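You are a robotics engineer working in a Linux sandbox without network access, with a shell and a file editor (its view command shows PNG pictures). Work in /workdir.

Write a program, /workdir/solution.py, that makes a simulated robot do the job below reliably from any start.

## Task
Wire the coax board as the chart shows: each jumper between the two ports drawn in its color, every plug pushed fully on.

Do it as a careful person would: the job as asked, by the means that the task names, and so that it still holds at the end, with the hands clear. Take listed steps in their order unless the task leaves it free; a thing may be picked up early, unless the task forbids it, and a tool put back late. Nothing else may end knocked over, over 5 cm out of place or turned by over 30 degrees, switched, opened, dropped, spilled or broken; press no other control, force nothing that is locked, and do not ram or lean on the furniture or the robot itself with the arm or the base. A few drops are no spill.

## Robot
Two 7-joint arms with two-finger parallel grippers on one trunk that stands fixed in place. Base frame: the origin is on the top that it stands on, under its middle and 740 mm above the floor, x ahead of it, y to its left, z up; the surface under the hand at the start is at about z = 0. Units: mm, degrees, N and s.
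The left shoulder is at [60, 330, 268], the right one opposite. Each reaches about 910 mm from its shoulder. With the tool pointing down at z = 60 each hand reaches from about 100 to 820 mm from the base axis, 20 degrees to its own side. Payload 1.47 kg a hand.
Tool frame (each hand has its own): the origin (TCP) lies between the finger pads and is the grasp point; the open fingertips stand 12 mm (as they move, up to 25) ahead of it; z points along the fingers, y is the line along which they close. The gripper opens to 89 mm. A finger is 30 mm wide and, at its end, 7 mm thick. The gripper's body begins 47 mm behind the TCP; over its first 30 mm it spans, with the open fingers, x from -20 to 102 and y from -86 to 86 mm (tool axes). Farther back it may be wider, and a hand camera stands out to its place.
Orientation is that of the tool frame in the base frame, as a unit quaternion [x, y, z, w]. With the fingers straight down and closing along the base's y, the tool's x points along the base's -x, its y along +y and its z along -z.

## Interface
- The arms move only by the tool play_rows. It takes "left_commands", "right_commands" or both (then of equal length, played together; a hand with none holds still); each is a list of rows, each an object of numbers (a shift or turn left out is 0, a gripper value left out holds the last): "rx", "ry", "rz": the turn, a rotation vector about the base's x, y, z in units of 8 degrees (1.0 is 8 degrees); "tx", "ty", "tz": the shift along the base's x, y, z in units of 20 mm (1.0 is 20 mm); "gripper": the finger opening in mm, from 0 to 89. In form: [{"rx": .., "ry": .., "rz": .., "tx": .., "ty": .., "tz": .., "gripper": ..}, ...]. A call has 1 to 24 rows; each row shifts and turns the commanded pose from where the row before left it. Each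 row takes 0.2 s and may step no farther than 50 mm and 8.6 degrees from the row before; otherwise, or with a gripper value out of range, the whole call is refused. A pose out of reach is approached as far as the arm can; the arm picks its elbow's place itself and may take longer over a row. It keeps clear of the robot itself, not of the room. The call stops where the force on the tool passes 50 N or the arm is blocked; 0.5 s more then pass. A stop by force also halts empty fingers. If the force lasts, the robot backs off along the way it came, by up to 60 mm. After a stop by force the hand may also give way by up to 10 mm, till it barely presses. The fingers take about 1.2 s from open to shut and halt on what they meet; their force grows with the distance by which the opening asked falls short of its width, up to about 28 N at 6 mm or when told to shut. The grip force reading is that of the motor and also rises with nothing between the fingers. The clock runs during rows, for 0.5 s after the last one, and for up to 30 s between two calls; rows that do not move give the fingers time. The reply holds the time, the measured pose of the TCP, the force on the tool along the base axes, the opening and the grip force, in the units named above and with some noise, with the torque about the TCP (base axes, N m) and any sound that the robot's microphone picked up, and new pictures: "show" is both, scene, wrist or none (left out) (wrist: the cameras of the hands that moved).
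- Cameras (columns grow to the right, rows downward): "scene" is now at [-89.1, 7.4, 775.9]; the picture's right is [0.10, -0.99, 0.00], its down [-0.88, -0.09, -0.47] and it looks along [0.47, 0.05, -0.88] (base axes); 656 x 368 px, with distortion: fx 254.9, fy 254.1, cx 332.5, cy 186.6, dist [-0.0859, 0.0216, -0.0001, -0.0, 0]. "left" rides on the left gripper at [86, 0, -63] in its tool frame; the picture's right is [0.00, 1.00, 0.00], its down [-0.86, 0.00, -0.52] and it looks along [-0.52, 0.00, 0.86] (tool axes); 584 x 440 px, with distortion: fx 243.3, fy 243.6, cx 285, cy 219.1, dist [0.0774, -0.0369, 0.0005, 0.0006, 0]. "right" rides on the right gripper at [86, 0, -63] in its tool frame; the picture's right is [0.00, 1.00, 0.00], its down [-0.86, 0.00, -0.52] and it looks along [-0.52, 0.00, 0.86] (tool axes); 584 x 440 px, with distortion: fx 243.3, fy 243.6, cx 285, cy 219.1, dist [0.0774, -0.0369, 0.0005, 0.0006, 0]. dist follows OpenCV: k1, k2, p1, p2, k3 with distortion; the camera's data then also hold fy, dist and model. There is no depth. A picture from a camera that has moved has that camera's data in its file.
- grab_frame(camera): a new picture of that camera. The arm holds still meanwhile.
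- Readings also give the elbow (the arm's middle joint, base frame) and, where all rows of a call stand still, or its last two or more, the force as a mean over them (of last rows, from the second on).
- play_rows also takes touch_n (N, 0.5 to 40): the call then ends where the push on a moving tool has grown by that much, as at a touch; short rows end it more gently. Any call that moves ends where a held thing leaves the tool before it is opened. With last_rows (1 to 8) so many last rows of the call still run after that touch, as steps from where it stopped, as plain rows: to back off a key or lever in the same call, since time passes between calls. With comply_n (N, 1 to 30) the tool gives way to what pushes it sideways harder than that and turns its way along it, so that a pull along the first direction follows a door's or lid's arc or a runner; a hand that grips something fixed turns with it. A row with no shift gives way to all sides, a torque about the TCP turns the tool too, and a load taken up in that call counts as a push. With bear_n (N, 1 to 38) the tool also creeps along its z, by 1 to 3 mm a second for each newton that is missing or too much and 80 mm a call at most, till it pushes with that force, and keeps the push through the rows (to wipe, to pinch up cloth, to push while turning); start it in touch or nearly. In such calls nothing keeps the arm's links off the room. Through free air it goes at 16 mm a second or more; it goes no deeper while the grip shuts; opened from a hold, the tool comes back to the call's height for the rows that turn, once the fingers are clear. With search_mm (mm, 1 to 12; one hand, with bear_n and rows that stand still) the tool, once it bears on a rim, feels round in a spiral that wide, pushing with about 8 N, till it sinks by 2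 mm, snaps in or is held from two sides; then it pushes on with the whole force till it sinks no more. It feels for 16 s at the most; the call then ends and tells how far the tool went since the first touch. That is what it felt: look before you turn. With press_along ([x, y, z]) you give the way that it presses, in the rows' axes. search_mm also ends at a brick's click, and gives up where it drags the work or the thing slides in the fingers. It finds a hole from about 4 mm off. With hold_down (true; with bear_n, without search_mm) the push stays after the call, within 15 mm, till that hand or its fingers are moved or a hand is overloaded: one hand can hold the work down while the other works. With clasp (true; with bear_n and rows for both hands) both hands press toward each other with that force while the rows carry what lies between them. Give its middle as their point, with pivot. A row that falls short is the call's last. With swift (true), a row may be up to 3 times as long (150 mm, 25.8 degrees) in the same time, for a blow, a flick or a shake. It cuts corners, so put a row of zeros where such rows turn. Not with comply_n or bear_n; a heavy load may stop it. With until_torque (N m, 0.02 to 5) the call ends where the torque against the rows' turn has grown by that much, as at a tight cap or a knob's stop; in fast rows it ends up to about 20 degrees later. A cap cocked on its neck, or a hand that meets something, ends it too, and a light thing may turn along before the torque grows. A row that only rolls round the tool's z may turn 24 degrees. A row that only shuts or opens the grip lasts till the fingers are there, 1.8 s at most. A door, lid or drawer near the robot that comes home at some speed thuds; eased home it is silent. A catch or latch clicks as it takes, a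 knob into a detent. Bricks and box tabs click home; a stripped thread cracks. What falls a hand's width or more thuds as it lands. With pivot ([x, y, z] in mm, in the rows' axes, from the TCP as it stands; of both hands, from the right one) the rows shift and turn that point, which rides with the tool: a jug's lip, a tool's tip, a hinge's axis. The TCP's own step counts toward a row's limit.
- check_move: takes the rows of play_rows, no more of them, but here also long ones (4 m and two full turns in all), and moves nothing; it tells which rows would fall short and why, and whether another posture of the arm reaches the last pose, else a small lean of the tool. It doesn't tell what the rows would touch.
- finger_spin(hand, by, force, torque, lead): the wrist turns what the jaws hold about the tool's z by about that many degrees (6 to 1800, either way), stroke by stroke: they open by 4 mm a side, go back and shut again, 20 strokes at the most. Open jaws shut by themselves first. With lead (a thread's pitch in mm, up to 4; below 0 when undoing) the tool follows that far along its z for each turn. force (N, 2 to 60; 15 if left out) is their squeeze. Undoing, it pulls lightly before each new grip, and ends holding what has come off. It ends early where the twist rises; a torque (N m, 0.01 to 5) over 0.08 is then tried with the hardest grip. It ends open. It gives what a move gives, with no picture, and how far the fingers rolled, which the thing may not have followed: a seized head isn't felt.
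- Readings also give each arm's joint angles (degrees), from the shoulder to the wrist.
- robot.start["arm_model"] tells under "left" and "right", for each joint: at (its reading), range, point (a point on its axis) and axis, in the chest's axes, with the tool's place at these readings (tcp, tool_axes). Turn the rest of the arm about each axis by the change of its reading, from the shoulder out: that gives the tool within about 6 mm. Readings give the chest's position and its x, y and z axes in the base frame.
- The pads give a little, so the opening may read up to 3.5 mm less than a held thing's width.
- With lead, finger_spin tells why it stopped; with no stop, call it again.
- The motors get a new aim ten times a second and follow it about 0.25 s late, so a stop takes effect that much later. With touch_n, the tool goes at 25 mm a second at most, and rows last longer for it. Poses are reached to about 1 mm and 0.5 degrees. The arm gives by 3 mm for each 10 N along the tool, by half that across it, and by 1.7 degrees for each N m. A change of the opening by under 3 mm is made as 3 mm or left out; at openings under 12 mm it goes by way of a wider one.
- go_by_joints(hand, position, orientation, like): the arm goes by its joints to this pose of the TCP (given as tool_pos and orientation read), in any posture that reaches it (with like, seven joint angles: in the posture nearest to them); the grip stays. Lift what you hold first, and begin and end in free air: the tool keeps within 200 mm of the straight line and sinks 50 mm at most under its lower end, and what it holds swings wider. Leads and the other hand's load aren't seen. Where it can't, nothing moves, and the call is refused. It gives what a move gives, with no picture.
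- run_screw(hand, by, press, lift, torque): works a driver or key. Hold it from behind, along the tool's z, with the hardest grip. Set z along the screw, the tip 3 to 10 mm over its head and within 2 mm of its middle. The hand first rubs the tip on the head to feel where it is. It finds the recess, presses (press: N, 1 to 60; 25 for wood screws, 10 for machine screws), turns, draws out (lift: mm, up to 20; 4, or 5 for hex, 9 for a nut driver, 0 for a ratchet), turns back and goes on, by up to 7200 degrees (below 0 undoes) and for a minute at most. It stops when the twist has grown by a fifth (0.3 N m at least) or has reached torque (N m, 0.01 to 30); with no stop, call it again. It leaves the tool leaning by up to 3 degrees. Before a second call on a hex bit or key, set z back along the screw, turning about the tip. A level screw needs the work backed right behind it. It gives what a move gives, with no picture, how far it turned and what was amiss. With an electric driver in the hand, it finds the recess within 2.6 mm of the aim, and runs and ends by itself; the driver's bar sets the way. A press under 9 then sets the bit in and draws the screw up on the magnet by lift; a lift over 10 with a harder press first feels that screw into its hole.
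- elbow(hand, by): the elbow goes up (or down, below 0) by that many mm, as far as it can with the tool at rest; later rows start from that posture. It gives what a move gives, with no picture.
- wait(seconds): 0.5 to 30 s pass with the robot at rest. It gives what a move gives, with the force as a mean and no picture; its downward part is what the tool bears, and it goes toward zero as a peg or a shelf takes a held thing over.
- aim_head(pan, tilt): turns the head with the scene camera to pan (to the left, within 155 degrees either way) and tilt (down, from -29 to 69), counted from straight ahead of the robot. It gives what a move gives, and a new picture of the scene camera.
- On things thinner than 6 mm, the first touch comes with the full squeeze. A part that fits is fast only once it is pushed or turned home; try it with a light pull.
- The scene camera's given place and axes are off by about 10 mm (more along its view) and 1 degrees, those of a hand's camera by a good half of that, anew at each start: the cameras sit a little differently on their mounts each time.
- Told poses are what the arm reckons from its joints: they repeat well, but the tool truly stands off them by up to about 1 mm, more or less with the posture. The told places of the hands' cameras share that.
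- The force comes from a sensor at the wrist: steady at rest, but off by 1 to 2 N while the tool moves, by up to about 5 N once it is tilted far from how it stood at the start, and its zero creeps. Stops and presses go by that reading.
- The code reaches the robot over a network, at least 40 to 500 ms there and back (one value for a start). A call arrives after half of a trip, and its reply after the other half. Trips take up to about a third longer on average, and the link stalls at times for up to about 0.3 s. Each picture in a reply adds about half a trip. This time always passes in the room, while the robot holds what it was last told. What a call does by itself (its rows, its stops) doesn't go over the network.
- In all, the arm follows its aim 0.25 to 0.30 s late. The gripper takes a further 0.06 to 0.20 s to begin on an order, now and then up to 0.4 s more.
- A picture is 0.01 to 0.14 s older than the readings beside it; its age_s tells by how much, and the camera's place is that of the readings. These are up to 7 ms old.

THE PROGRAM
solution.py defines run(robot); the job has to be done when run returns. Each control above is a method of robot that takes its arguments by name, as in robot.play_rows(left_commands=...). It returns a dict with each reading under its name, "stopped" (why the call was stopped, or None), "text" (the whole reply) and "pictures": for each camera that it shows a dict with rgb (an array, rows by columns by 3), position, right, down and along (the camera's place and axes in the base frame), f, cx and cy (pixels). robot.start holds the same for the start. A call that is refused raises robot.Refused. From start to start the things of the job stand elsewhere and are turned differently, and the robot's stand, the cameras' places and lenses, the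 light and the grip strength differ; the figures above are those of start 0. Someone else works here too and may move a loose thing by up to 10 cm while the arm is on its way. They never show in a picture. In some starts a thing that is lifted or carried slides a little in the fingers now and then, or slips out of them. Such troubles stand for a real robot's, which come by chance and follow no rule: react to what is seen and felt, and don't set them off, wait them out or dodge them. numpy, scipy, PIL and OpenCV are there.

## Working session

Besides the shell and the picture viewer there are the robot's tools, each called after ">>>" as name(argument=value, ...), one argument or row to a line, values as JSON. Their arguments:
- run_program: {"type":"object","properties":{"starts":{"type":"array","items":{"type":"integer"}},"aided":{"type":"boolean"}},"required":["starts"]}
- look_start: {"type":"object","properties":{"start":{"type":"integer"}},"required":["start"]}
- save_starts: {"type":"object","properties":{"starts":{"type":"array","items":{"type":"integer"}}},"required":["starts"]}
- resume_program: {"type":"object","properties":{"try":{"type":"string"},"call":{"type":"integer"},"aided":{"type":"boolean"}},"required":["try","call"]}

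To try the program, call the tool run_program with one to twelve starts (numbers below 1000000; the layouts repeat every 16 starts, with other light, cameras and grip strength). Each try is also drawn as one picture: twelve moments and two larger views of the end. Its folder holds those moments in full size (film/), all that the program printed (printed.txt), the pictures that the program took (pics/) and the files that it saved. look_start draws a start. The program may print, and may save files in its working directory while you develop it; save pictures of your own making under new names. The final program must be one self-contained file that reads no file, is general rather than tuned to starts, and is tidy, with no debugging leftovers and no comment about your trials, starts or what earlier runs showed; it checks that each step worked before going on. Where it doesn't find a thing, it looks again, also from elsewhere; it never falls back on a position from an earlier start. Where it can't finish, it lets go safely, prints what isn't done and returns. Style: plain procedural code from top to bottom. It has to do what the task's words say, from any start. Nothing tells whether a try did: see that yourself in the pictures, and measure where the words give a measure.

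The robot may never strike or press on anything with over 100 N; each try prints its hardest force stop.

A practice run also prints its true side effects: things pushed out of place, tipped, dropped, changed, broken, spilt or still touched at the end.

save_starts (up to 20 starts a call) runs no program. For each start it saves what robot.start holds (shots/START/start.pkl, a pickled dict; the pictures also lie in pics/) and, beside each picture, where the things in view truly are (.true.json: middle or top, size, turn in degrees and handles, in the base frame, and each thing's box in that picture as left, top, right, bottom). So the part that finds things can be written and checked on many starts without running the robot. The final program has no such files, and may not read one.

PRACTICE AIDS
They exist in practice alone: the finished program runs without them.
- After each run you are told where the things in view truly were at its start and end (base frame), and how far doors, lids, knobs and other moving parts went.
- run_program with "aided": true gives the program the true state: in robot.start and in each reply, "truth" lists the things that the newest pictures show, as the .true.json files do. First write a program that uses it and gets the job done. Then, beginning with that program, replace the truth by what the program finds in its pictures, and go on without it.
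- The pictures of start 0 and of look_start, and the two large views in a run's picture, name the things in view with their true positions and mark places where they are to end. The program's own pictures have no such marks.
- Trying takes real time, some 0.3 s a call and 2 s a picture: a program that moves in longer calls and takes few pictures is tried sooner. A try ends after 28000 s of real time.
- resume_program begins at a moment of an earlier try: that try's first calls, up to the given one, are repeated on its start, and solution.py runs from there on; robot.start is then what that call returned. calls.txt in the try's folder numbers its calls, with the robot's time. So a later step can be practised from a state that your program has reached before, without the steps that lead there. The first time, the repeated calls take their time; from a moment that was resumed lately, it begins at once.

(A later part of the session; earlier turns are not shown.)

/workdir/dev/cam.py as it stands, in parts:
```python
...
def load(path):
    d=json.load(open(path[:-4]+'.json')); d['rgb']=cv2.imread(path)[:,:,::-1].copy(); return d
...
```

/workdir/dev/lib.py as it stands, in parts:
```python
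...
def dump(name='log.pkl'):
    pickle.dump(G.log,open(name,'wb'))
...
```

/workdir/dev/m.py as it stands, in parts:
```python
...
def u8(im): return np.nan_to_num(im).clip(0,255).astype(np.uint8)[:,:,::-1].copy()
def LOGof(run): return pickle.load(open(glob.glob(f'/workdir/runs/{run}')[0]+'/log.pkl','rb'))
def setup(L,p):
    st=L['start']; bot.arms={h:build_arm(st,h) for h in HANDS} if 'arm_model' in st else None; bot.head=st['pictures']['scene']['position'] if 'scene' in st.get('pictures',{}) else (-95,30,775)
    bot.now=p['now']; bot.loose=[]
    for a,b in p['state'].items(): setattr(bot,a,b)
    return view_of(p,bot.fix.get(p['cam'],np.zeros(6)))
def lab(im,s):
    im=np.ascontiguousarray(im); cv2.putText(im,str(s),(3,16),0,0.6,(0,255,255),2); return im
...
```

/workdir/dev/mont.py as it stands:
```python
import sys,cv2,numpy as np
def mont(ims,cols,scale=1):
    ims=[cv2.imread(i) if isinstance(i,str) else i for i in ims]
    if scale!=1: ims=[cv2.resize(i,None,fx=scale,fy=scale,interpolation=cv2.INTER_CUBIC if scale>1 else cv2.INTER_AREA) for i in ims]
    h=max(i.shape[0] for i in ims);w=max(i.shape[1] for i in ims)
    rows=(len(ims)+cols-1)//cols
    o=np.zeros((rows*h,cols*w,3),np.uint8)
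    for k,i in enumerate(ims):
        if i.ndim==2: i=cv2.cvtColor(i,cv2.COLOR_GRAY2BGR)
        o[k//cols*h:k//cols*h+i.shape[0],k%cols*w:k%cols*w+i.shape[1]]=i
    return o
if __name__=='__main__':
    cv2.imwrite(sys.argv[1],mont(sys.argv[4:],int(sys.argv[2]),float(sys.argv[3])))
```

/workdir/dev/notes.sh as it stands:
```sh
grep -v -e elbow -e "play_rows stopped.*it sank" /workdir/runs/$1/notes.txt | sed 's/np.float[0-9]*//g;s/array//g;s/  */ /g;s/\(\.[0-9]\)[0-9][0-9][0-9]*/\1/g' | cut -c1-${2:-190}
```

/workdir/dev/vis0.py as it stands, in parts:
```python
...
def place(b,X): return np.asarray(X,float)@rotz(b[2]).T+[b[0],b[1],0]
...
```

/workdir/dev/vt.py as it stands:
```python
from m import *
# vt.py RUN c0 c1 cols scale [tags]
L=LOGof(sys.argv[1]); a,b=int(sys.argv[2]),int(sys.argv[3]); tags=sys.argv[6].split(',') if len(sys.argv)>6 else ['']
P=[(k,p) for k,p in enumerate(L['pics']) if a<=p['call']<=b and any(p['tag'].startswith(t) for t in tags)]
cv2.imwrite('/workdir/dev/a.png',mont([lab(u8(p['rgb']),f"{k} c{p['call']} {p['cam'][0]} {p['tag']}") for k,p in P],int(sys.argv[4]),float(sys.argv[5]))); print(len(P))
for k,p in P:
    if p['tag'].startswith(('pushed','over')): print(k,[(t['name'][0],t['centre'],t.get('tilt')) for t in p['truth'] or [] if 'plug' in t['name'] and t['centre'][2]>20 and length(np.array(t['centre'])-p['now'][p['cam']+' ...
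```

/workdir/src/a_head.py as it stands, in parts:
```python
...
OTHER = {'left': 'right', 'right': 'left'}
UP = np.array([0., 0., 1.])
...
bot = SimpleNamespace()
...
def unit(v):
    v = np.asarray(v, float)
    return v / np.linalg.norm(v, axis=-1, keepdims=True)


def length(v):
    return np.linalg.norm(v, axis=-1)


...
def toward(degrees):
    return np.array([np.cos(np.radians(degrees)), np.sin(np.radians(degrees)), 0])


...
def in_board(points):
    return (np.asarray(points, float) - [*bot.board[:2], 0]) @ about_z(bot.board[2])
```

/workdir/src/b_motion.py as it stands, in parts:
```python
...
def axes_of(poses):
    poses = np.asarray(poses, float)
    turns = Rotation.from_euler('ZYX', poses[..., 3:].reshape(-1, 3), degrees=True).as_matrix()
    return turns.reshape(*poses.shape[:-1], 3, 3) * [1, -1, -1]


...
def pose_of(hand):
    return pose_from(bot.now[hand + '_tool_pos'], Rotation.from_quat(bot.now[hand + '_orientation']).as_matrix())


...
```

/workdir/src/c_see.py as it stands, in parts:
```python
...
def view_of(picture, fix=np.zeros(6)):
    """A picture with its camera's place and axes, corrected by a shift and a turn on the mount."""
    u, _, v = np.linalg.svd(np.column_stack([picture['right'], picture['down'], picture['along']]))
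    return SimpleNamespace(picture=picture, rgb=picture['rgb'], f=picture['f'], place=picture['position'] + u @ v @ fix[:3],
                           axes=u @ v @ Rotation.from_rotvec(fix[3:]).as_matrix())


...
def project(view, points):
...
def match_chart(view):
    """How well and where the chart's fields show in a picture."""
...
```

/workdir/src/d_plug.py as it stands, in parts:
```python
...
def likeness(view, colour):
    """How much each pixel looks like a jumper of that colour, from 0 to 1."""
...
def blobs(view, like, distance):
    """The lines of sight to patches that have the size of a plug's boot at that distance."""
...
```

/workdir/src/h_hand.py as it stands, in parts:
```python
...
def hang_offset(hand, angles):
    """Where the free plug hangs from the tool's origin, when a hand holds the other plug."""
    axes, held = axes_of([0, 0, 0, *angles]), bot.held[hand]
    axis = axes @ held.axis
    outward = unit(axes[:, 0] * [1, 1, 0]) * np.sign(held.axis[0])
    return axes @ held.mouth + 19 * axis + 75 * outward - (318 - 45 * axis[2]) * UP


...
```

```bash
cd /workdir/dev; sh notes.sh 017_start37 230 | tail -n +14 | head -40; echo; sh notes.sh 017_start32 200 | grep -B3 -A1 TROUBLE | head -50
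```

```text
[73 208s] took 14.4 27.8
[74 208s] ports {'left': 6, 'right': 12} [255.71 409.45 73.87 50. 38.09 0. ] [383.57 384.46 73.59 -65. 37.68 0. ]
[80 228s] push left 28 {'search_mm': 5} [251.8 402.76 40.03] [50.45 39.65 -0.48] 14.4 snap [0.8, 0.8, -8.3]
ch
[84 234s] push right 28 {'search_mm': 5} [380.89 389.5 38.48] [-65.37 38.52 -0.31] 14.8 snap [1.2, -2.3, -9.6]
c
[104 280s] close white [(([335. , 511.89, 7.33]), ([ 0.31, 0.95, -0.02]), (0.87), (0.96)), (([289.33, 526.59, 6.99]), ([0.31, 0.95, 0.02]), (0.66), (0.78))]
[106 285s] pregrasp [71.79 0. ] [-0.36 -0.26 0. ] 0.8 0.9
[109 290s] picked 0.3 14.8 28.2
[119 322s] hang right [ 305.42 -109.78 69.63] [319.5 -27.7 385.9 -99.82 -24.67 0.07] [(([ 289.26, -102.59, 55.03]), ([ 0.08, -0.04, 1. ]), (0.72), (0.7))]
[119 322s] near -65.0 19.0
[121 327s] hang3 [-0.08 -0.11 0.44] [ 0.08 -0.04 1. ] 0.0 0.5
[126 336s] hang right [ 289.26 -102.59 55.03] [319.5 -27.7 385.9 -99.82 -24.67 0.07] [(([ 296.88, -100.23, 58.51]), ([ 0.04, -0.03, 1. ]), (0.78), (0.77))]
[126 336s] near -65.0 25.0
[128 341s] hang3 [-0.07 -0.13 0.36] [ 0.03 -0.02 1. ] -0.1 0.6
[131 346s] took 14.8 27.8
[142 378s] hang left [ 304.72 -109.82 70.54] [ 318.2 -187.1 361.7 -80.06 25.08 0.22] []
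[148 390s] hang left [ 304.72 -109.82 100.54] [ 318. -187.3 391.5 -80.06 25.08 0.22] []
[154 402s] hang left [ 304.72 -109.82 130.54] [ 317.7 -187.4 421.5 -80.06 25.08 0.22] []
[159 410s] hang left [ 304.72 -109.82 130.54] [ 317.7 -187.4 421.5 -80.06 25.08 0.22] []
[164 420s] hang left [ 304.72 -109.82 130.54] [ 317.7 -187.4 421.5 -80.06 25.08 0.22] []
[164 420s] TROUBLE white the hanging plug could not be taken ['run', 'wire', 'take_hanging']
[176 463s] hang left [ 295.26 -110.18 83.29] [ 340.1 -174.3 374.4 -54.97 24.86 0.22] [(([ 319.57, -117.99, 97.91]), ([-0.16, 0.08, 0.98]), (0.84), (0.95))]
[176 463s] near 140.0 14.0
[178 466s] hang3 [-0.01 -0.09 -0.03] [-0.17 0.09 0.98] -0.4 0.7
[181 471s] took 14.4 27.7
[182 471s] TROUBLE white there is no clear way ['run', 'wire', 'carry_to_ports', 'plan', 'best_option']
[182 471s] TROUBLE white there is no clear way ['run', 'wire', 'carry_to_ports', 'plan', 'best_option']
[182 471s] TROUBLE white there is no clear way ['run', 'wire', 'carry_to_ports', 'plan', 'best_option']
[182 471s] ports {'left': 4, 'right': 3} [247.31 319.6 74.12 125. 37.59 0. ] [253.91 218.43 74.89 -80. 37.75 0. ]
[188 512s] push left 28 {'search_mm': 5} [251.64 314.64 39.61] [124.81 39.47 -0.74] 14.4 snap [-0.9, 0.9, -6.7]
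c
[192 519s] push right 28 {'search_mm': 5} [252.9 225.14 35.97] [-79.36 37.67 0.29] 14.8 snap [-0.1, -0.2, -7.0]

[199 528s] TROUBLE red the place is out of reach ['run', 'regroup', 'park', 'reach', 'plan', 'best_option']
[199 528s] TROUBLE red the place is out of reach ['run', 'regroup', 'park', 'reach', 'plan', 'best_option']
[199 528s] TROUBLE red the place is out of reach ['run', 'regroup', 'park', 'reach', 'plan', 'best_option']
[199 528s] TROUBLE red the place is out of reach ['run', 'regroup', 'park', 'reach', 'plan', 'best_option']
[199 528s] TROUBLE red the place is out of reach ['run', 'regroup', 'park', 'reach', 'plan', 'best_option']
[199 528s] TROUBLE red the place is out of reach ['run', 'regroup', 'park', 'reach', 'plan', 'best_option']

[202 557s] near 65.0 9.0
[204 561s] hang3 [ 0.02 -0.1 -0.14] [-0.12 0.13 0.98] 0.9 1.0
[207 567s] took 14.4 27.6
[208 567s] TROUBLE red there is no clear way ['run', 'wire', 'carry_to_ports', 'plan', 'best_option']
[208 567s] TROUBLE red there is no clear way ['run', 'wire', 'carry_to_ports', 'plan', 'best_option']
[208 567s] TROUBLE red there is no clear way ['run', 'wire', 'carry_to_ports', 'plan', 'best_option']
[208 567s] TROUBLE red there is no clear way ['run', 'wire', 'carry_to_ports', 'plan', 'best_option']
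[208 567s] ports {'left': 8, 'right': 2} [374.61 47.79 74.4 35. 37.54 0. ] [301.83 158.32 74.3 220. 38.24 0. ]
--
[267 766s] near 25.0 9.0
[269 769s] hang3 [0.07 0.07 0.26] [-0.04 0.01 1. ] 0.9 0.9
[272 775s] took 14.0 28.3
[273 775s] TROUBLE blue there is no clear way ['run', 'wire', 'carry_to_ports', 'plan', 'best_option']
[273 775s] TROUBLE blue there is no clear way ['run', 'wire', 'carry_to_ports', 'plan', 'best_option']
[273 775s] TROUBLE blue there is no clear way ['run', 'wire', 'carry_to_ports', 'plan', 'best_option']
[273 775s] TROUBLE blue there is no clear way ['run', 'wire', 'carry_to_ports', 'plan', 'best_option']
[273 775s] TROUBLE blue there is no clear way ['run', 'wire', 'carry_to_ports', 'plan', 'best_option']
[273 775s] TROUBLE blue there is no clear way ['run', 'wire', 'carry_to_ports', 'plan', 'best_option']
[273 775s] cpu 94
```

```bash
cd /workdir/dev; cat ../runs/017_start43/notes.txt | head -5 | cut -c1-200; python3 vt.py 017_start43 0 20 3 1.0
```

```text
[5 11s] board 1.0234206 [318. 258.   0.] [318. 258.   0.]
[6 14s] elbow right [ 44.  33.  21.  57.   8.  87. -80.] [ 1. -0. -2.  0.  1.  0. -1.]
[11 25s] Traceback (most recent call last):
  File "solution.py", line 1389, in run
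    try: _run(_Spy(robot))
3
```

View /workdir/dev/a.png

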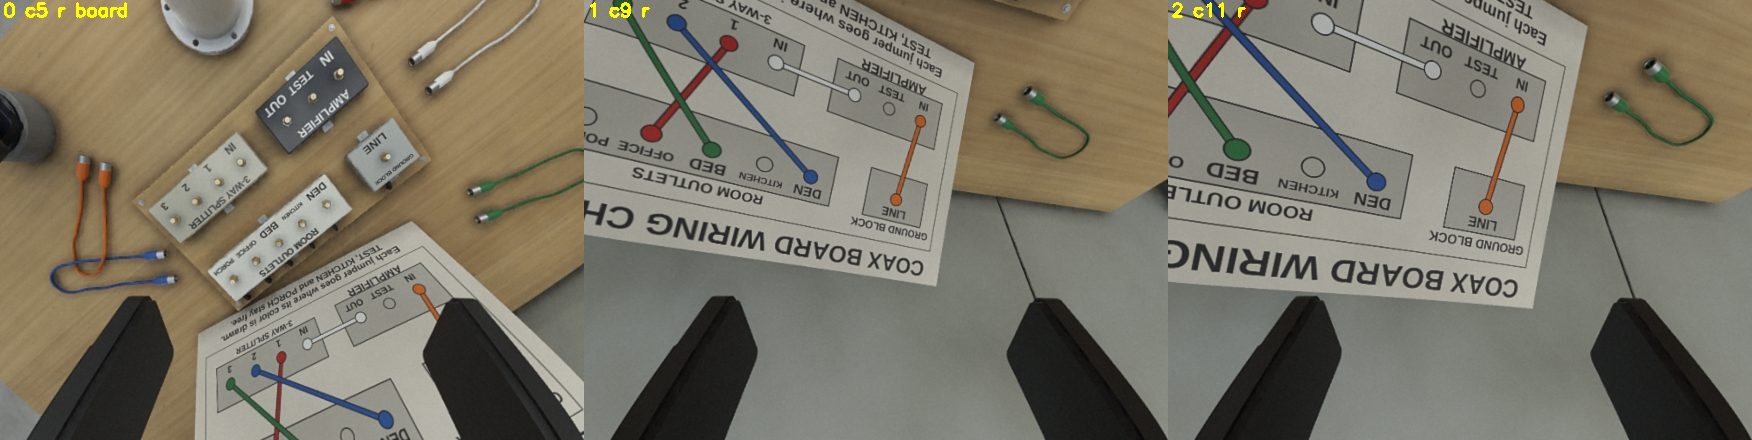

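```bash
cd /workdir/dev; cat > t15.py <<'E'
from m import *
LAY=pickle.load(open('layouts.pkl','rb'))
for run in sorted(glob.glob('/workdir/runs/017_*')):
    L=pickle.load(open(run+'/log.pkl','rb')); n=int(run.split('start')[1]); l=LAY[n%16]
    y=l['chart']['yaw']+90; true=np.r_[l['chart']['centre'][:2]-97*toward(y)[:2],y]
    out=[]
    b=L['pics'][1]['state']['board']
    for p in [L['start']['pictures']['scene']]+L['pics'][:3]:
        bot.board=b; v=view_of(p); s,c=match_chart(v); out.append(f"{s:.2f} {np.round(c-true).astype(int)}")
    print(n,np.round(in_board([*true[:2],0])[:2]),round(true[2]-b[2]),' | '.join(out))
E
python3 t15.py
```

```text
32 [152. -19.] 4 0.44 [-25 -13  -1] | 0.30 [ 1 -4  0] | 0.58 [-2 -5  0] | 0.19 [ 51 116  19]
33 [168. -40.] -4 0.29 [53 34 -2] | 0.29 [  8 -12   0] | 0.57 [ 9  0 -1] | 0.22 [ -63 -199    2]
34 [150. -83.] -13 0.47 [-1  6  0] | 0.23 [-21 346  17] | 0.58 [ 8  6 -1] | 0.15 [ -7  -5 -16]
35 [177. 108.] -2 0.57 [ 21 -12   1] | 0.41 [ 2 -5  0] | 0.62 [7 4 0] | 0.23 [ -80 -343   -2]
36 [194.  87.] -3 0.41 [10  3 -1] | 0.37 [-3  8 -1] | 0.51 [-6  3 -1] | 0.20 [ 138 -304   34]
37 [ 184. -120.] -6 0.40 [21 -3  0] | 0.28 [-14 384   4] | 0.58 [ 3  9 -1] | 0.10 [-120  392   16]
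38 [188.  -9.] -3 0.57 [  8 -11  -1] | 0.22 [ 26 267  -5] | 0.59 [ 7 -1  0] | 0.16 [ -67 -135  -24]
39 [160. -59.] 5 0.38 [1 9 0] | 0.20 [ -23 -162  -15] | 0.46 [11  5  0] | 0.21 [-64 156  14]
40 [207.  -8.] 4 0.50 [-18  -6   0] | 0.22 [-133  335    4] | 0.61 [-2 -6  0] | 0.17 [-161 -267  -33]
41 [ 187. -111.] 3 0.44 [15 -4  3] | 0.23 [-105  366    5] | 0.50 [ 3 -3  2] | 0.15 [-41 129  16]
42 [ 178. -146.] 11 0.35 [-28 392  -4] | 0.27 [-33 399  -6] | 0.60 [ 0 -2  0] | 0.18 [-64 191  -4]
43 [142. -90.] -10 0.55 [ 5 17  0] | 0.33 [12 -3  0] | 0.38 [-11   0   1] | 0.33 [26  3 -1]
```

```bash
cd /workdir/dev; python3 vt.py 017_start37 114 178 4 0.8 hang
```

```text
19
```

View /workdir/dev/a.png

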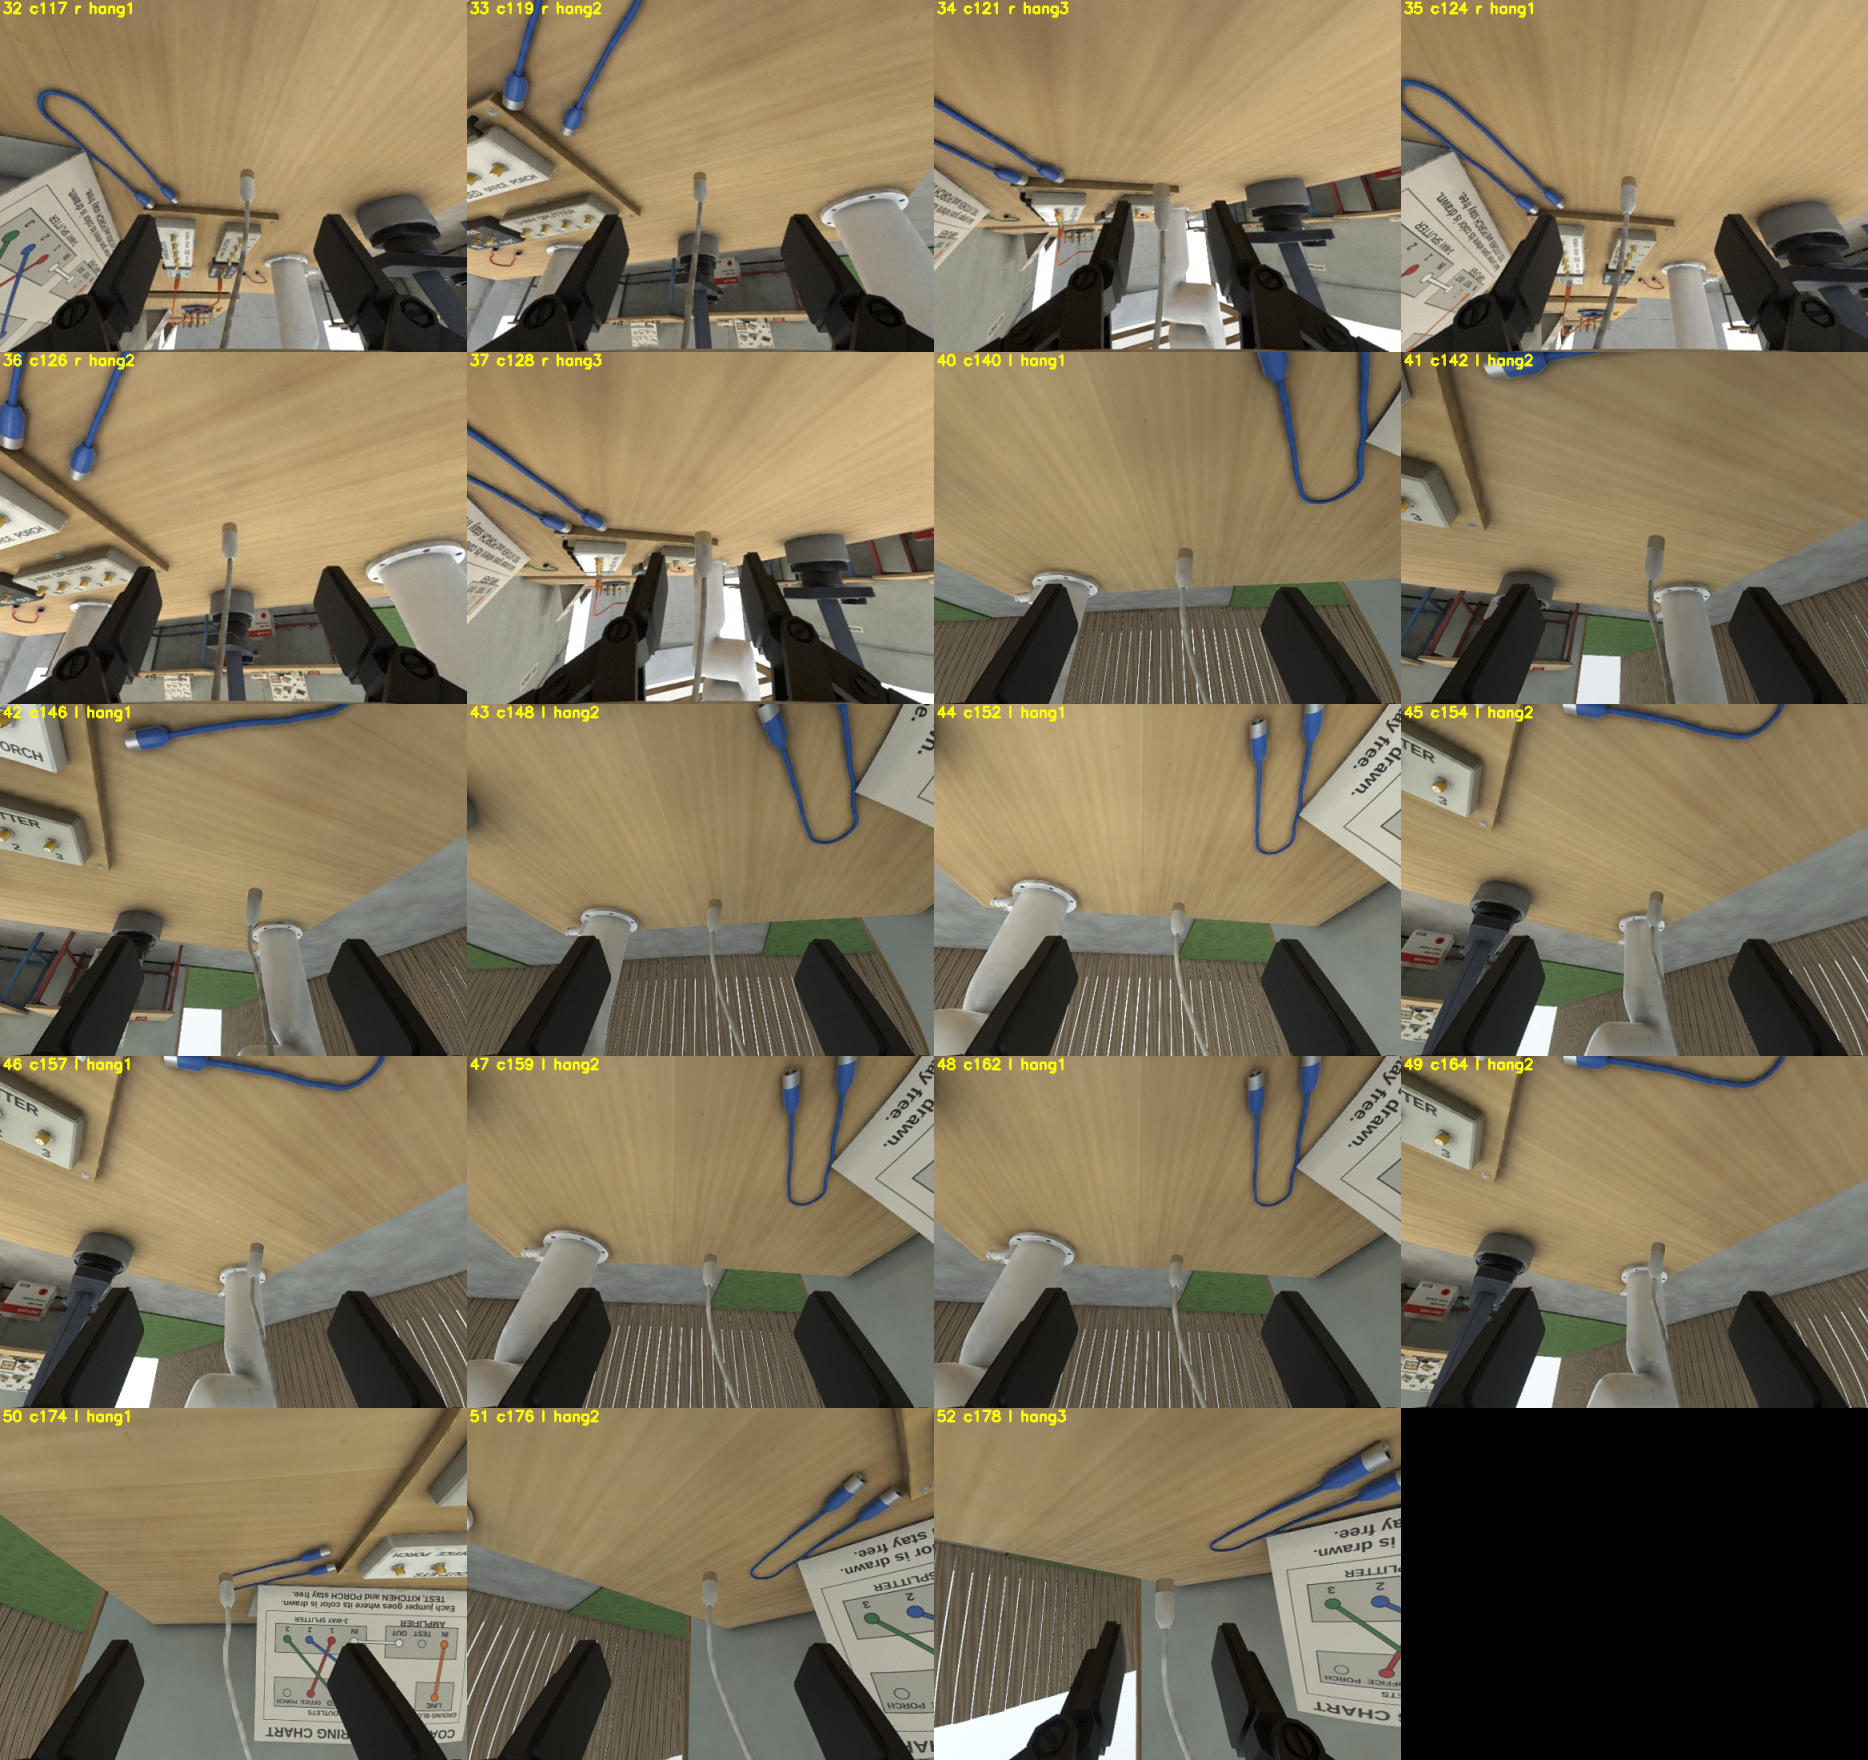

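```bash
cd /workdir/dev; cat > t16.py <<'E'
from m import *
D=[]
for run in sorted(glob.glob('/workdir/runs/017_*')):
    L=pickle.load(open(run+'/log.pkl','rb')); n=int(run.split('start')[1]); P=L['pics']; last=None
    for k,p in enumerate(P):
        if p['tag']=='hang2':
            v=setup(L,p); holder=OTHER[p['cam']]; hp=pose_of(holder); held=bot.held[holder]
            key=tuple(np.round(hp/5))
            pred=hp[:3]+hang_offset(holder,hp[3:])
            T=[t for t in p['truth'] if 'plug' in t['name'] and 20<t['centre'][2]<250 and length(np.array(t['centre'][:2])-pred[:2])<120]
            if not T: print(n,k,'no truth'); continue
            t=min(T,key=lambda t:length(t['centre']-pred)); c=np.array(t['centre'])
            axes=axes_of(hp); axis=axes@held.axis; outward=unit(axes[:,0]*[1,1,0])*np.sign(held.axis[0]); d=c-pred
            D.append(dict(n=n,k=k,col=t['name'].split()[0],ready=held.ready,az=axis[2],out=d@outward,side=d@np.cross(UP,outward),dz=d[2],tilt=t.get('tilt'),new=key!=last,z=c[2])); last=key
pickle.dump(D,open('hang.pkl','wb'))
for r in (False,True):
    A=np.array([[d['az'],d['out'],d['side'],d['dz'],d['tilt'] or 0,d['z']] for d in D if d['ready']==r and d['new']])
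    print(r,len(A)); print(np.percentile(A,[0,10,50,90,100],axis=0))
    for lo,hi in((-1,-.5),(-.5,-.2),(-.2,.2),(.2,.9),(.9,1)):
        B=A[(A[:,0]>lo)&(A[:,0]<=hi)]
        if len(B): print(lo,hi,len(B),B.mean(0),B.std(0))
print([(d['n'],d['k'],d['col']) for d in D if not d['new']])
E
python3 t16.py
```

```text
False 40
[[  0.13 -16.84 -34.05 -20.03   4.    50.  ]
 [  0.41  -5.58 -15.93 -15.58   5.    57.9 ]
 [  0.45   4.27  11.64  -7.72   6.    64.5 ]
 [  0.72   8.07  21.52  -3.11   6.    81.1 ]
 [  0.96  35.33  25.33   0.1    6.    93.  ]]
-0.2 0.2 1 [  0.13   4.52 -15.82  -5.51   6.    64.  ] [0. 0. 0. 0. 0. 0.]
0.2 0.9 37 [ 0.48  3.41  2.9  -8.32  5.59 65.38] [ 0.1   7.23 16.71  4.76  0.54  9.75]
0.9 1 2 [  0.93 -14.26  19.58  -2.69   5.5   68.  ] [0.03 2.58 5.13 1.15 0.5  1.  ]
True 43
[[  0.97 -28.94 -16.04  -6.16   2.    63.  ]
 [  0.97 -25.66 -11.78  -3.48   9.    66.2 ]
 [  0.97 -14.04  -0.19   5.7   12.    77.  ]
 [  0.98  -7.11   5.39  14.7   23.4  102.  ]
 [  0.98  -3.94  14.64  19.46  43.   146.  ]]
0.9 1 43 [  0.97 -15.02  -1.     6.03  14.21  81.7 ] [ 0.    7.16  6.54  6.76  7.99 16.08]
[(36, 102, 'green'), (37, 36, 'white'), (37, 47, 'white'), (37, 49, 'white'), (38, 134, 'blue'), (38, 137, 'blue')]
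```

```bash
cd /workdir/dev; cat > t17.py <<'E'
from m import *
L=LOGof('017_start37'); P=L['pics']; ims=[]
for k in (32,33,40,41,42,43,44,45):
    p=P[k]; v=setup(L,p); v.white=bot.white[p['cam']]; like=likeness(v,'white')
    t=[t for t in p['truth'] if 'white coax plug' in t['name'] and t['centre'][2]<250]; c=np.array(t[0]['centre']) if t else c
    u=project(v,c); print(k,c,v.place.round(),u.round(),np.degrees(np.arcsin(unit(c-v.place)[2])).round(), [np.round(np.degrees(np.arccos(b@unit(c-v.place))),1) for b in blobs(v,like,length(c-v.place))][:40].__len__(), min(np.degrees(np.arccos(b@unit(c-v.place))) for b in blobs(v,like,length(c-v.place))).round(1))
    g=lambda im: cv2.resize(cv2.getRectSubPix(im,(70,90),tuple(map(float,u))),None,fx=3,fy=3,interpolation=cv2.INTER_CUBIC)
    ims.append(np.vstack([g(u8(v.rgb)),g(u8(np.dstack([like*255]*3)))]))
cv2.imwrite('a.png',np.hstack(ims))
E
python3 t17.py
```

```text
32 [ 291. -115.   66.] [ 339. -274.  185.] [311. 233.] -36.0 40 0.4
33 [ 297. -106.   62.] [ 464. -161.  185.] [291. 237.] -35.0 40 0.5
40 [ 321. -123.   90.] [326.  43. 172.] [315. 273.] -26.0 25 1.5
41 [ 321. -123.   90.] [447. -51. 170.] [320. 260.] -29.0 35 1.2
42 [ 321. -127.  117.] [471. -44. 218.] [319. 255.] -30.0 40 1.0
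43 [ 321. -127.  117.] [332.  67. 217.] [311. 267.] -27.0 38 1.4
44 [ 321. -129.  146.] [285.  68. 248.] [306. 271.] -27.0 40 1.3
45 [ 321. -129.  146.] [448.  -2. 247.] [319. 258.] -29.0 40 1.4
```

View /workdir/dev/a.png

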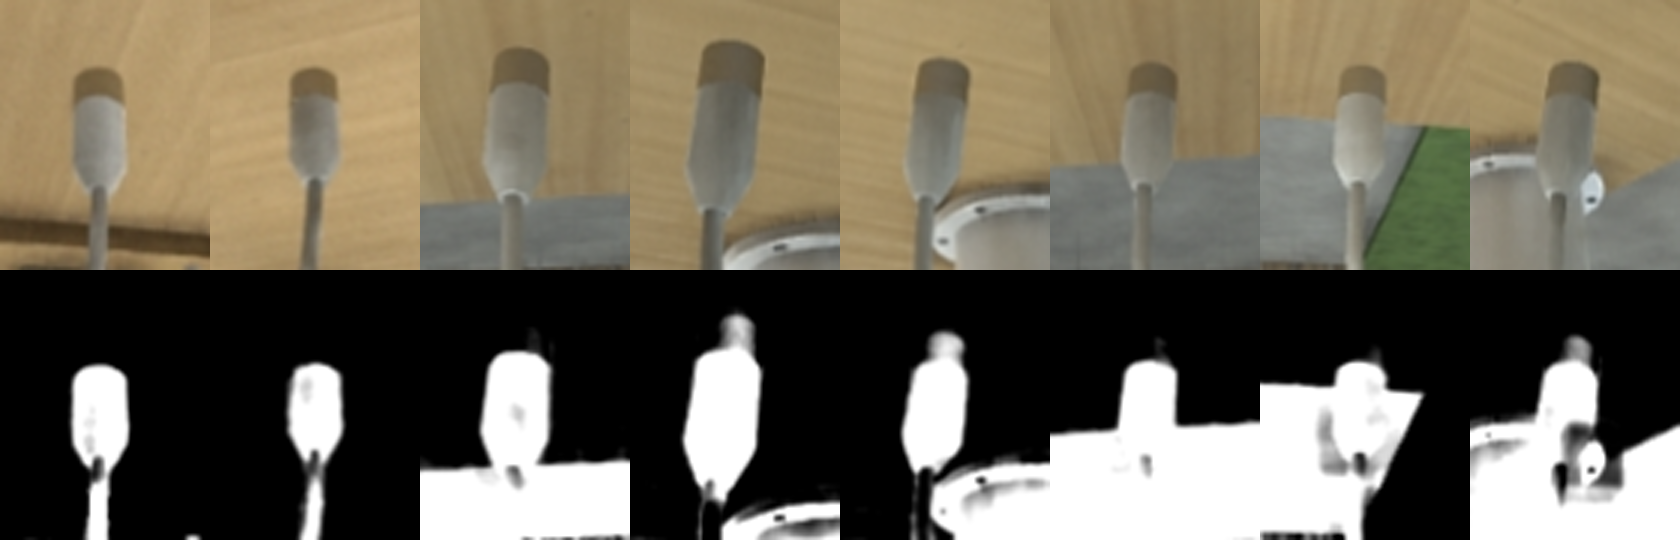

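```bash
cd /workdir/dev; sh notes.sh 017_start38 170 | grep -v -e "push " -e "^c" -e "^$" -e near -e hang3 -e "left_t" -e ports | head -75
```

```text
[5 11s] board 1.1 [322. 234. 0.] [318. 242. 0.]
[14 37s] cal [315.44 247.45 -0.1 ] [ 1.94 -0.68 -5.29] [ 0.22 0.1 -0.02]
[25 69s] cal [315.93 249.04 -0.23] [-3.5 -0.98 12.42] [-0.63 -0.22 0.04]
[34 92s] close orange [(([148. , -9.76, 8.24]), ([-0.32, -0.95, -0.01]), (0.86), (0.89)), (([102.77, 5.05, 8.49]), ([-0.31, -0.95, 0. ]), (0.86), (0.86))]
[36 95s] pregrasp [71.62 0. ] [-0.2 0. 0.01] 0.8 0.9
[39 100s] picked 0.1 14.8 28.0
[49 130s] hang left [ 304.37 -111.79 69.15] [ 318.7 -194.4 385.3 -80.04 25. -0.03] [(([ 312.66, -101.8 , 65.84]), ([-0.08, 0.03, 1. ]), (0.98), (0.98))]
[54 137s] took 14.8 27.6
[64 155s] hang right [ 303.82 -110.1 71.16] [372.1 -71. 361.8 29.79 25.25 -0.1 ] [(([ 317.6 , -119.31, 72.93]), ([-0.22, 0.09, 0.97]), (0.98), (0.98))]
[69 162s] took 14.4 28.0
[105 238s] close white [(([353.51, 532.33, 7.67]), ([0.04, 1. , 0.04]), (0.88), (0.95)), (([334.17, 524.6 , 12.7 ]), ([ 0.07, 0.9 , -0.43]), (0.77), (0.64))]
[107 243s] pregrasp [85.69 0. ] [ 1.57 -0.92 0. ] 0.9 0.9
[109 245s] play_rows stopped: stopped in row 5 (left hand): the force on the tool changed by as much as was asked; the commanded pose now lies on the row's line, as far a
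[116 260s] close white [(([353.7 , 532.33, 7.57]), ([0.05, 1. , 0.02]), (0.91), (0.95)), (([334.45, 523.54, 11.34]), ([ 0.04, 0.96, -0.27]), (0.87), (0.75))]
[118 265s] pregrasp [86.94 0. ] [0.62 0.37 0. ] 0.9 0.9
[120 267s] play_rows stopped: stopped in row 4 (left hand): the force on the tool changed by as much as was asked; the commanded pose now lies on the row's line, as far a
[126 278s] close white [(([353.47, 532.43, 8.13]), ([0.06, 1. , 0.03]), (0.99), (0.95)), (([334.54, 522.48, 8.96]), ([-0.02, 1. , 0.07]), (0.92), (0.96))]
[128 283s] pregrasp [91.04 0. ] [0.71 0.55 0. ] 0.8 0.9
[130 285s] play_rows stopped: stopped in row 4 (left hand): the force on the tool changed by as much as was asked; the commanded pose now lies on the row's line, as far a
[137 300s] close white [(([354.71, 530.89, 8.14]), ([0.06, 1. , 0.02]), (0.85), (0.93)), (([335.58, 521.22, 8.56]), ([-0.01, 1. , 0.07]), (0.78), (0.79))]
[140 310s] pregrasp [86.45 0. ] [-0.34 2.18 0. ] 0.9 0.9
[142 312s] play_rows stopped: stopped in row 4 (left hand): the force on the tool changed by as much as was asked; the commanded pose now lies on the row's line, as far a
[149 327s] close white [(([354.57, 531.11, 8.26]), ([0.06, 1. , 0.04]), (0.85), (0.9)), (([335.61, 521.41, 8.58]), ([-0.01, 1. , 0.07]), (0.73), (0.8))]
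[151 331s] pregrasp [270.65 0. ] [-0.43 -0.25 0.01] 0.7 0.7
[153 332s] play_rows stopped: stopped in row 4 (left hand): the force on the tool changed by as much as was asked; the commanded pose now lies on the row's line, as far a
[159 342s] close white [(([354.65, 530.62, 8.73]), ([0.06, 1. , 0.02]), (0.89), (0.96))]
[161 345s] pregrasp [266.41 0. ] [-0.46 -0.14 0.01] 0.9 0.9
[163 347s] play_rows stopped: stopped in row 4 (left hand): the force on the tool changed by as much as was asked; the commanded pose now lies on the row's line, as far a
[171 363s] close white [(([354.18, 530.84, 8.17]), ([0.06, 1. , 0.02]), (0.86), (0.83)), (([335.28, 521.36, 8.64]), ([-0.02, 1. , 0.06]), (0.77), (0.85))]
[173 366s] pregrasp [271.3 0. ] [0.26 0.06 0.01] 0.9 0.9
[175 368s] play_rows stopped: stopped in row 4 (left hand): the force on the tool changed by as much as was asked; the commanded pose now lies on the row's line, as far a
[181 377s] close white [(([354.77, 530.6 , 8.1 ]), ([0.06, 1. , 0.03]), (0.9), (0.95)), (([335.67, 521.37, 8.76]), ([-0.02, 1. , 0.07]), (0.67), (0.77))]
[183 380s] pregrasp [266.56 0. ] [-0.53 -0. 0.01] 0.9 0.9
[185 382s] play_rows stopped: stopped in row 5 (left hand): the force on the tool changed by as much as was asked; the commanded pose now lies on the row's line, as far a
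[191 392s] close white [(([355.68, 530.68, 7.52]), ([0.04, 1. , 0.04]), (0.85), (0.92)), (([336.4 , 521.7 , 7.85]), ([-0.03, 1. , 0.06]), (0.79), (0.81))]
[193 395s] pregrasp [271.8 0. ] [-0.32 -0.09 0. ] 0.4 0.8
[195 397s] play_rows stopped: stopped in row 4 (left hand): the force on the tool changed by as much as was asked; the commanded pose now lies on the row's line, as far a
[204 414s] close white [(([355.53, 530.18, 7.95]), ([0.04, 1. , 0.01]), (0.86), (0.85)), (([336.37, 521.4 , 8.27]), ([-0.04, 1. , 0.07]), (0.76), (0.85))]
[206 417s] pregrasp [272.2 0. ] [-0.07 0.15 0.01] 0.9 0.9
[208 418s] play_rows stopped: stopped in row 4 (left hand): the force on the tool changed by as much as was asked; the commanded pose now lies on the row's line, as far a
[214 428s] close white [(([356. , 530.13, 7.95]), ([0.05, 1. , 0.02]), (0.89), (0.96)), (([336.74, 521.33, 8.45]), ([-0.03, 1. , 0.06]), (0.67), (0.78))]
[216 431s] pregrasp [267.29 0. ] [-0.49 -0.01 0.01] 0.9 0.9
[218 433s] play_rows stopped: stopped in row 4 (left hand): the force on the tool changed by as much as was asked; the commanded pose now lies on the row's line, as far a
[224 442s] close white [(([355.89, 530.33, 7.99]), ([0.05, 1. , 0.03]), (0.84), (0.94)), (([336.44, 521.75, 8.3 ]), ([-0.02, 1. , 0.08]), (0.79), (0.75))]
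[226 445s] pregrasp [267.03 0. ] [-0.51 0.08 0.01] 0.9 0.9
[228 447s] play_rows stopped: stopped in row 4 (left hand): the force on the tool changed by as much as was asked; the commanded pose now lies on the row's line, as far a
[234 457s] close white [(([356.19, 530.13, 8.9 ]), ([0.05, 1. , 0.04]), (0.85), (0.94)), (([336.53, 521.43, 8.93]), ([-0.03, 1. , 0.07]), (0.8), (0.76))]
[236 460s] pregrasp [271.58 0. ] [-0.53 -0.17 0. ] 0.4 0.8
[238 462s] play_rows stopped: stopped in row 4 (left hand): the force on the tool changed by as much as was asked; the commanded pose now lies on the row's line, as far a
[244 471s] close white [(([356. , 530.2 , 8.13]), ([0.05, 1. , 0.02]), (0.9), (0.96)), (([336.49, 521.38, 8.85]), ([-0.04, 1. , 0.07]), (0.68), (0.79))]
[246 475s] pregrasp [267.23 0. ] [-0.52 0.14 0.01] 0.9 0.9
[248 477s] play_rows stopped: stopped in row 5 (left hand): the force on the tool changed by as much as was asked; the commanded pose now lies on the row's line, as far a
[254 487s] close white [(([356. , 529.97, 8.48]), ([0.05, 1. , 0.04]), (0.83), (0.92)), (([334.02, 521.07, 8.43]), ([-0.01, 1. , 0.07]), (0.82), (0.78))]
[256 490s] pregrasp [267.17 0. ] [-0.27 -0.03 0.01] 0.9 0.9
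[258 492s] play_rows stopped: stopped in row 5 (left hand): the force on the tool changed by as much as was asked; the commanded pose now lies on the row's line, as far a
[274 530s] close white [(([355.94, 530.35, 8. ]), ([0.05, 1. , 0.05]), (0.85), (0.91)), (([332.62, 520.53, 8.37]), ([-0.02, 1. , 0.06]), (0.75), (0.79))]
[276 534s] pregrasp [267.08 0. ] [-0.27 -0.14 0.01] 0.9 0.9
[278 535s] play_rows stopped: stopped in row 5 (left hand): the force on the tool changed by as much as was asked; the commanded pose now lies on the row's line, as far a
[284 546s] close white [(([356.23, 530.1 , 8.42]), ([0.05, 1. , 0.05]), (0.83), (0.91))]
[286 549s] pregrasp [267.25 0. ] [-0.54 -0.28 0.01] 0.9 0.9
[289 554s] picked 3.3 14.8 28.1
[299 584s] hang right [ 303.97 -110.76 70.1 ] [351.9 -42.3 387.3 54.87 24.97 -0.19] [(([ 309.5 , -122.58, 58.74]), ([-0.08, -0. , 1. ]), (0.83), (0.97))]
[304 592s] took 14.8 28.0
[314 609s] hang left [ 304.72 -111.34 68.89] [ 317.9 -188.1 359.9 -80.03 24.76 0.03] [(([ 306.57, -114.78, 66.41]), ([-0.15, -0.03, 0.99]), (0.85), (0.87))]
[319 616s] took 14.8 28.0
[349 677s] close red [(([250.08, 556.82, 8.44]), ([1. , 0.04, 0.04]), (1.0), (1.0)), (([272.4 , 513.37, 8.24]), ([ 0.74, 0.67, -0.04]), (0.98), (1.0))]
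[351 679s] pregrasp [182.04 0. ] [0.11 0.18 0. ] 0.9 0.9
[354 684s] picked 0.0 14.8 27.8
[363 711s] hang right [ 305.37 -110.74 70.46] [319.3 -28.3 384.8 80.28 25.49 0.05] [(([ 320.35, -115.65, 66.96]), ([-0.11, 0.01, 0.99]), (0.98), (0.97))]
[368 717s] took 14.8 28.0
[377 734s] hang left [ 304.2 -110.62 69.52] [ 317.8 -187.3 361. -79.9 25.01 -0.17] [(([ 303.69, -114.26, 67.79]), ([-0.16, -0.07, 0.98]), (1.0), (1.0))]
[382 741s] took 14.8 28.1
[412 808s] close blue [(([247.05, 21.86, 8.05]), ([ 0.51, -0.86, 0.02]), (1.0), (1.0)), (([205.77, -2.22, 8.45]), ([ 0.5 , -0.86, -0.01]), (1.0), (1.0))]
[414 813s] pregrasp [-59.79 0. ] [-0.38 0.12 -0. ] 0.9 1.0
[417 818s] picked 0.4 14.8 28.2
```

```bash
cd /workdir/dev; python3 - <<'E'
from m import *
L=LOGof('017_start38'); P=L['pics']
S=[p for p in P if p['call'] in (103,105,107,118,128,286)]
ims=[]
for p in S:
    v=setup(L,p); u=project(v,[345,545,7]); ims.append(lab(cv2.resize(cv2.getRectSubPix(u8(v.rgb),(240,200),tuple(map(float,u))),None,fx=2.5,fy=2.5,interpolation=cv2.INTER_CUBIC),p['call']))
cv2.imwrite('a.png',mont(ims,3,1))
E
sh notes.sh 017_start38 200 | grep -A9 "^\[417"|grep -v "^c"; sh notes.sh 017_start36 200 | grep "hang " | tail -3
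```

```text
[417 818s] picked 0.4 14.8 28.2
[427 849s] hang left [ 304.58 -110.1 69.37] [ 319.1 -193.1 386.1 100.13 -24.84 0.01] [(([ 286.76, -109.14, 57.95]), ([0.06, 0.08, 0.99]), (0.92), (0.99))]
[427 849s] near 65.0 7.0
[429 852s] hang3 [-0.12 0.07 0.01] [0.07 0.08 0.99] 0.9 0.9
[432 856s] took 14.8 27.8
[444 889s] hang right [ 304.44 -110.31 69.85] [349.2 -46.5 360.4 54.87 24.97 -0.19] [(([320.33, -88.99, 65.8 ]), ([-0.19, -0.03, 0.98]), (0.87), (0.75))]
[444 889s] near -80.0 -1.0
[446 892s] hang3 [-1.37 1.4 -1.55] [-0.17 -0.05 0.98] 0.6 0.6
[451 901s] hang right [320.33 -88.99 65.8 ] [349.1 -46.5 360.4 54.87 24.97 -0.19] [(([310.3 , -81.29, 57.16]), ([-0.18, -0.04, 0.98]), (0.97), (0.77))]
[451 901s] near -80.0 2.0
[319 780s] hang right [ 305.88 -112.06 69.95] [ 320.6 -28.8 382.7 -100.04 -25.41 0.27] [(([ 289.34, -113.52, 60.04]), ([ 0.07, -0.05, 1. ]), (0.97), (0.98))]
[335 818s] hang left [ 306.83 -112.43 69.88] [ 320. -190.1 360.9 -80.43 25.02 -0.29] [(([ 310.74, -135.31, 82.15]), ([-0.12, 0.14, 0.98]), (0.99), (0.79))]
[342 830s] hang left [ 310.74 -135.31 82.15] [ 319.9 -190. 360.9 -80.43 25.02 -0.29] [(([ 316.47, -139.47, 79.61]), ([-0.13, 0.13, 0.98]), (0.98), (1.0))]
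```

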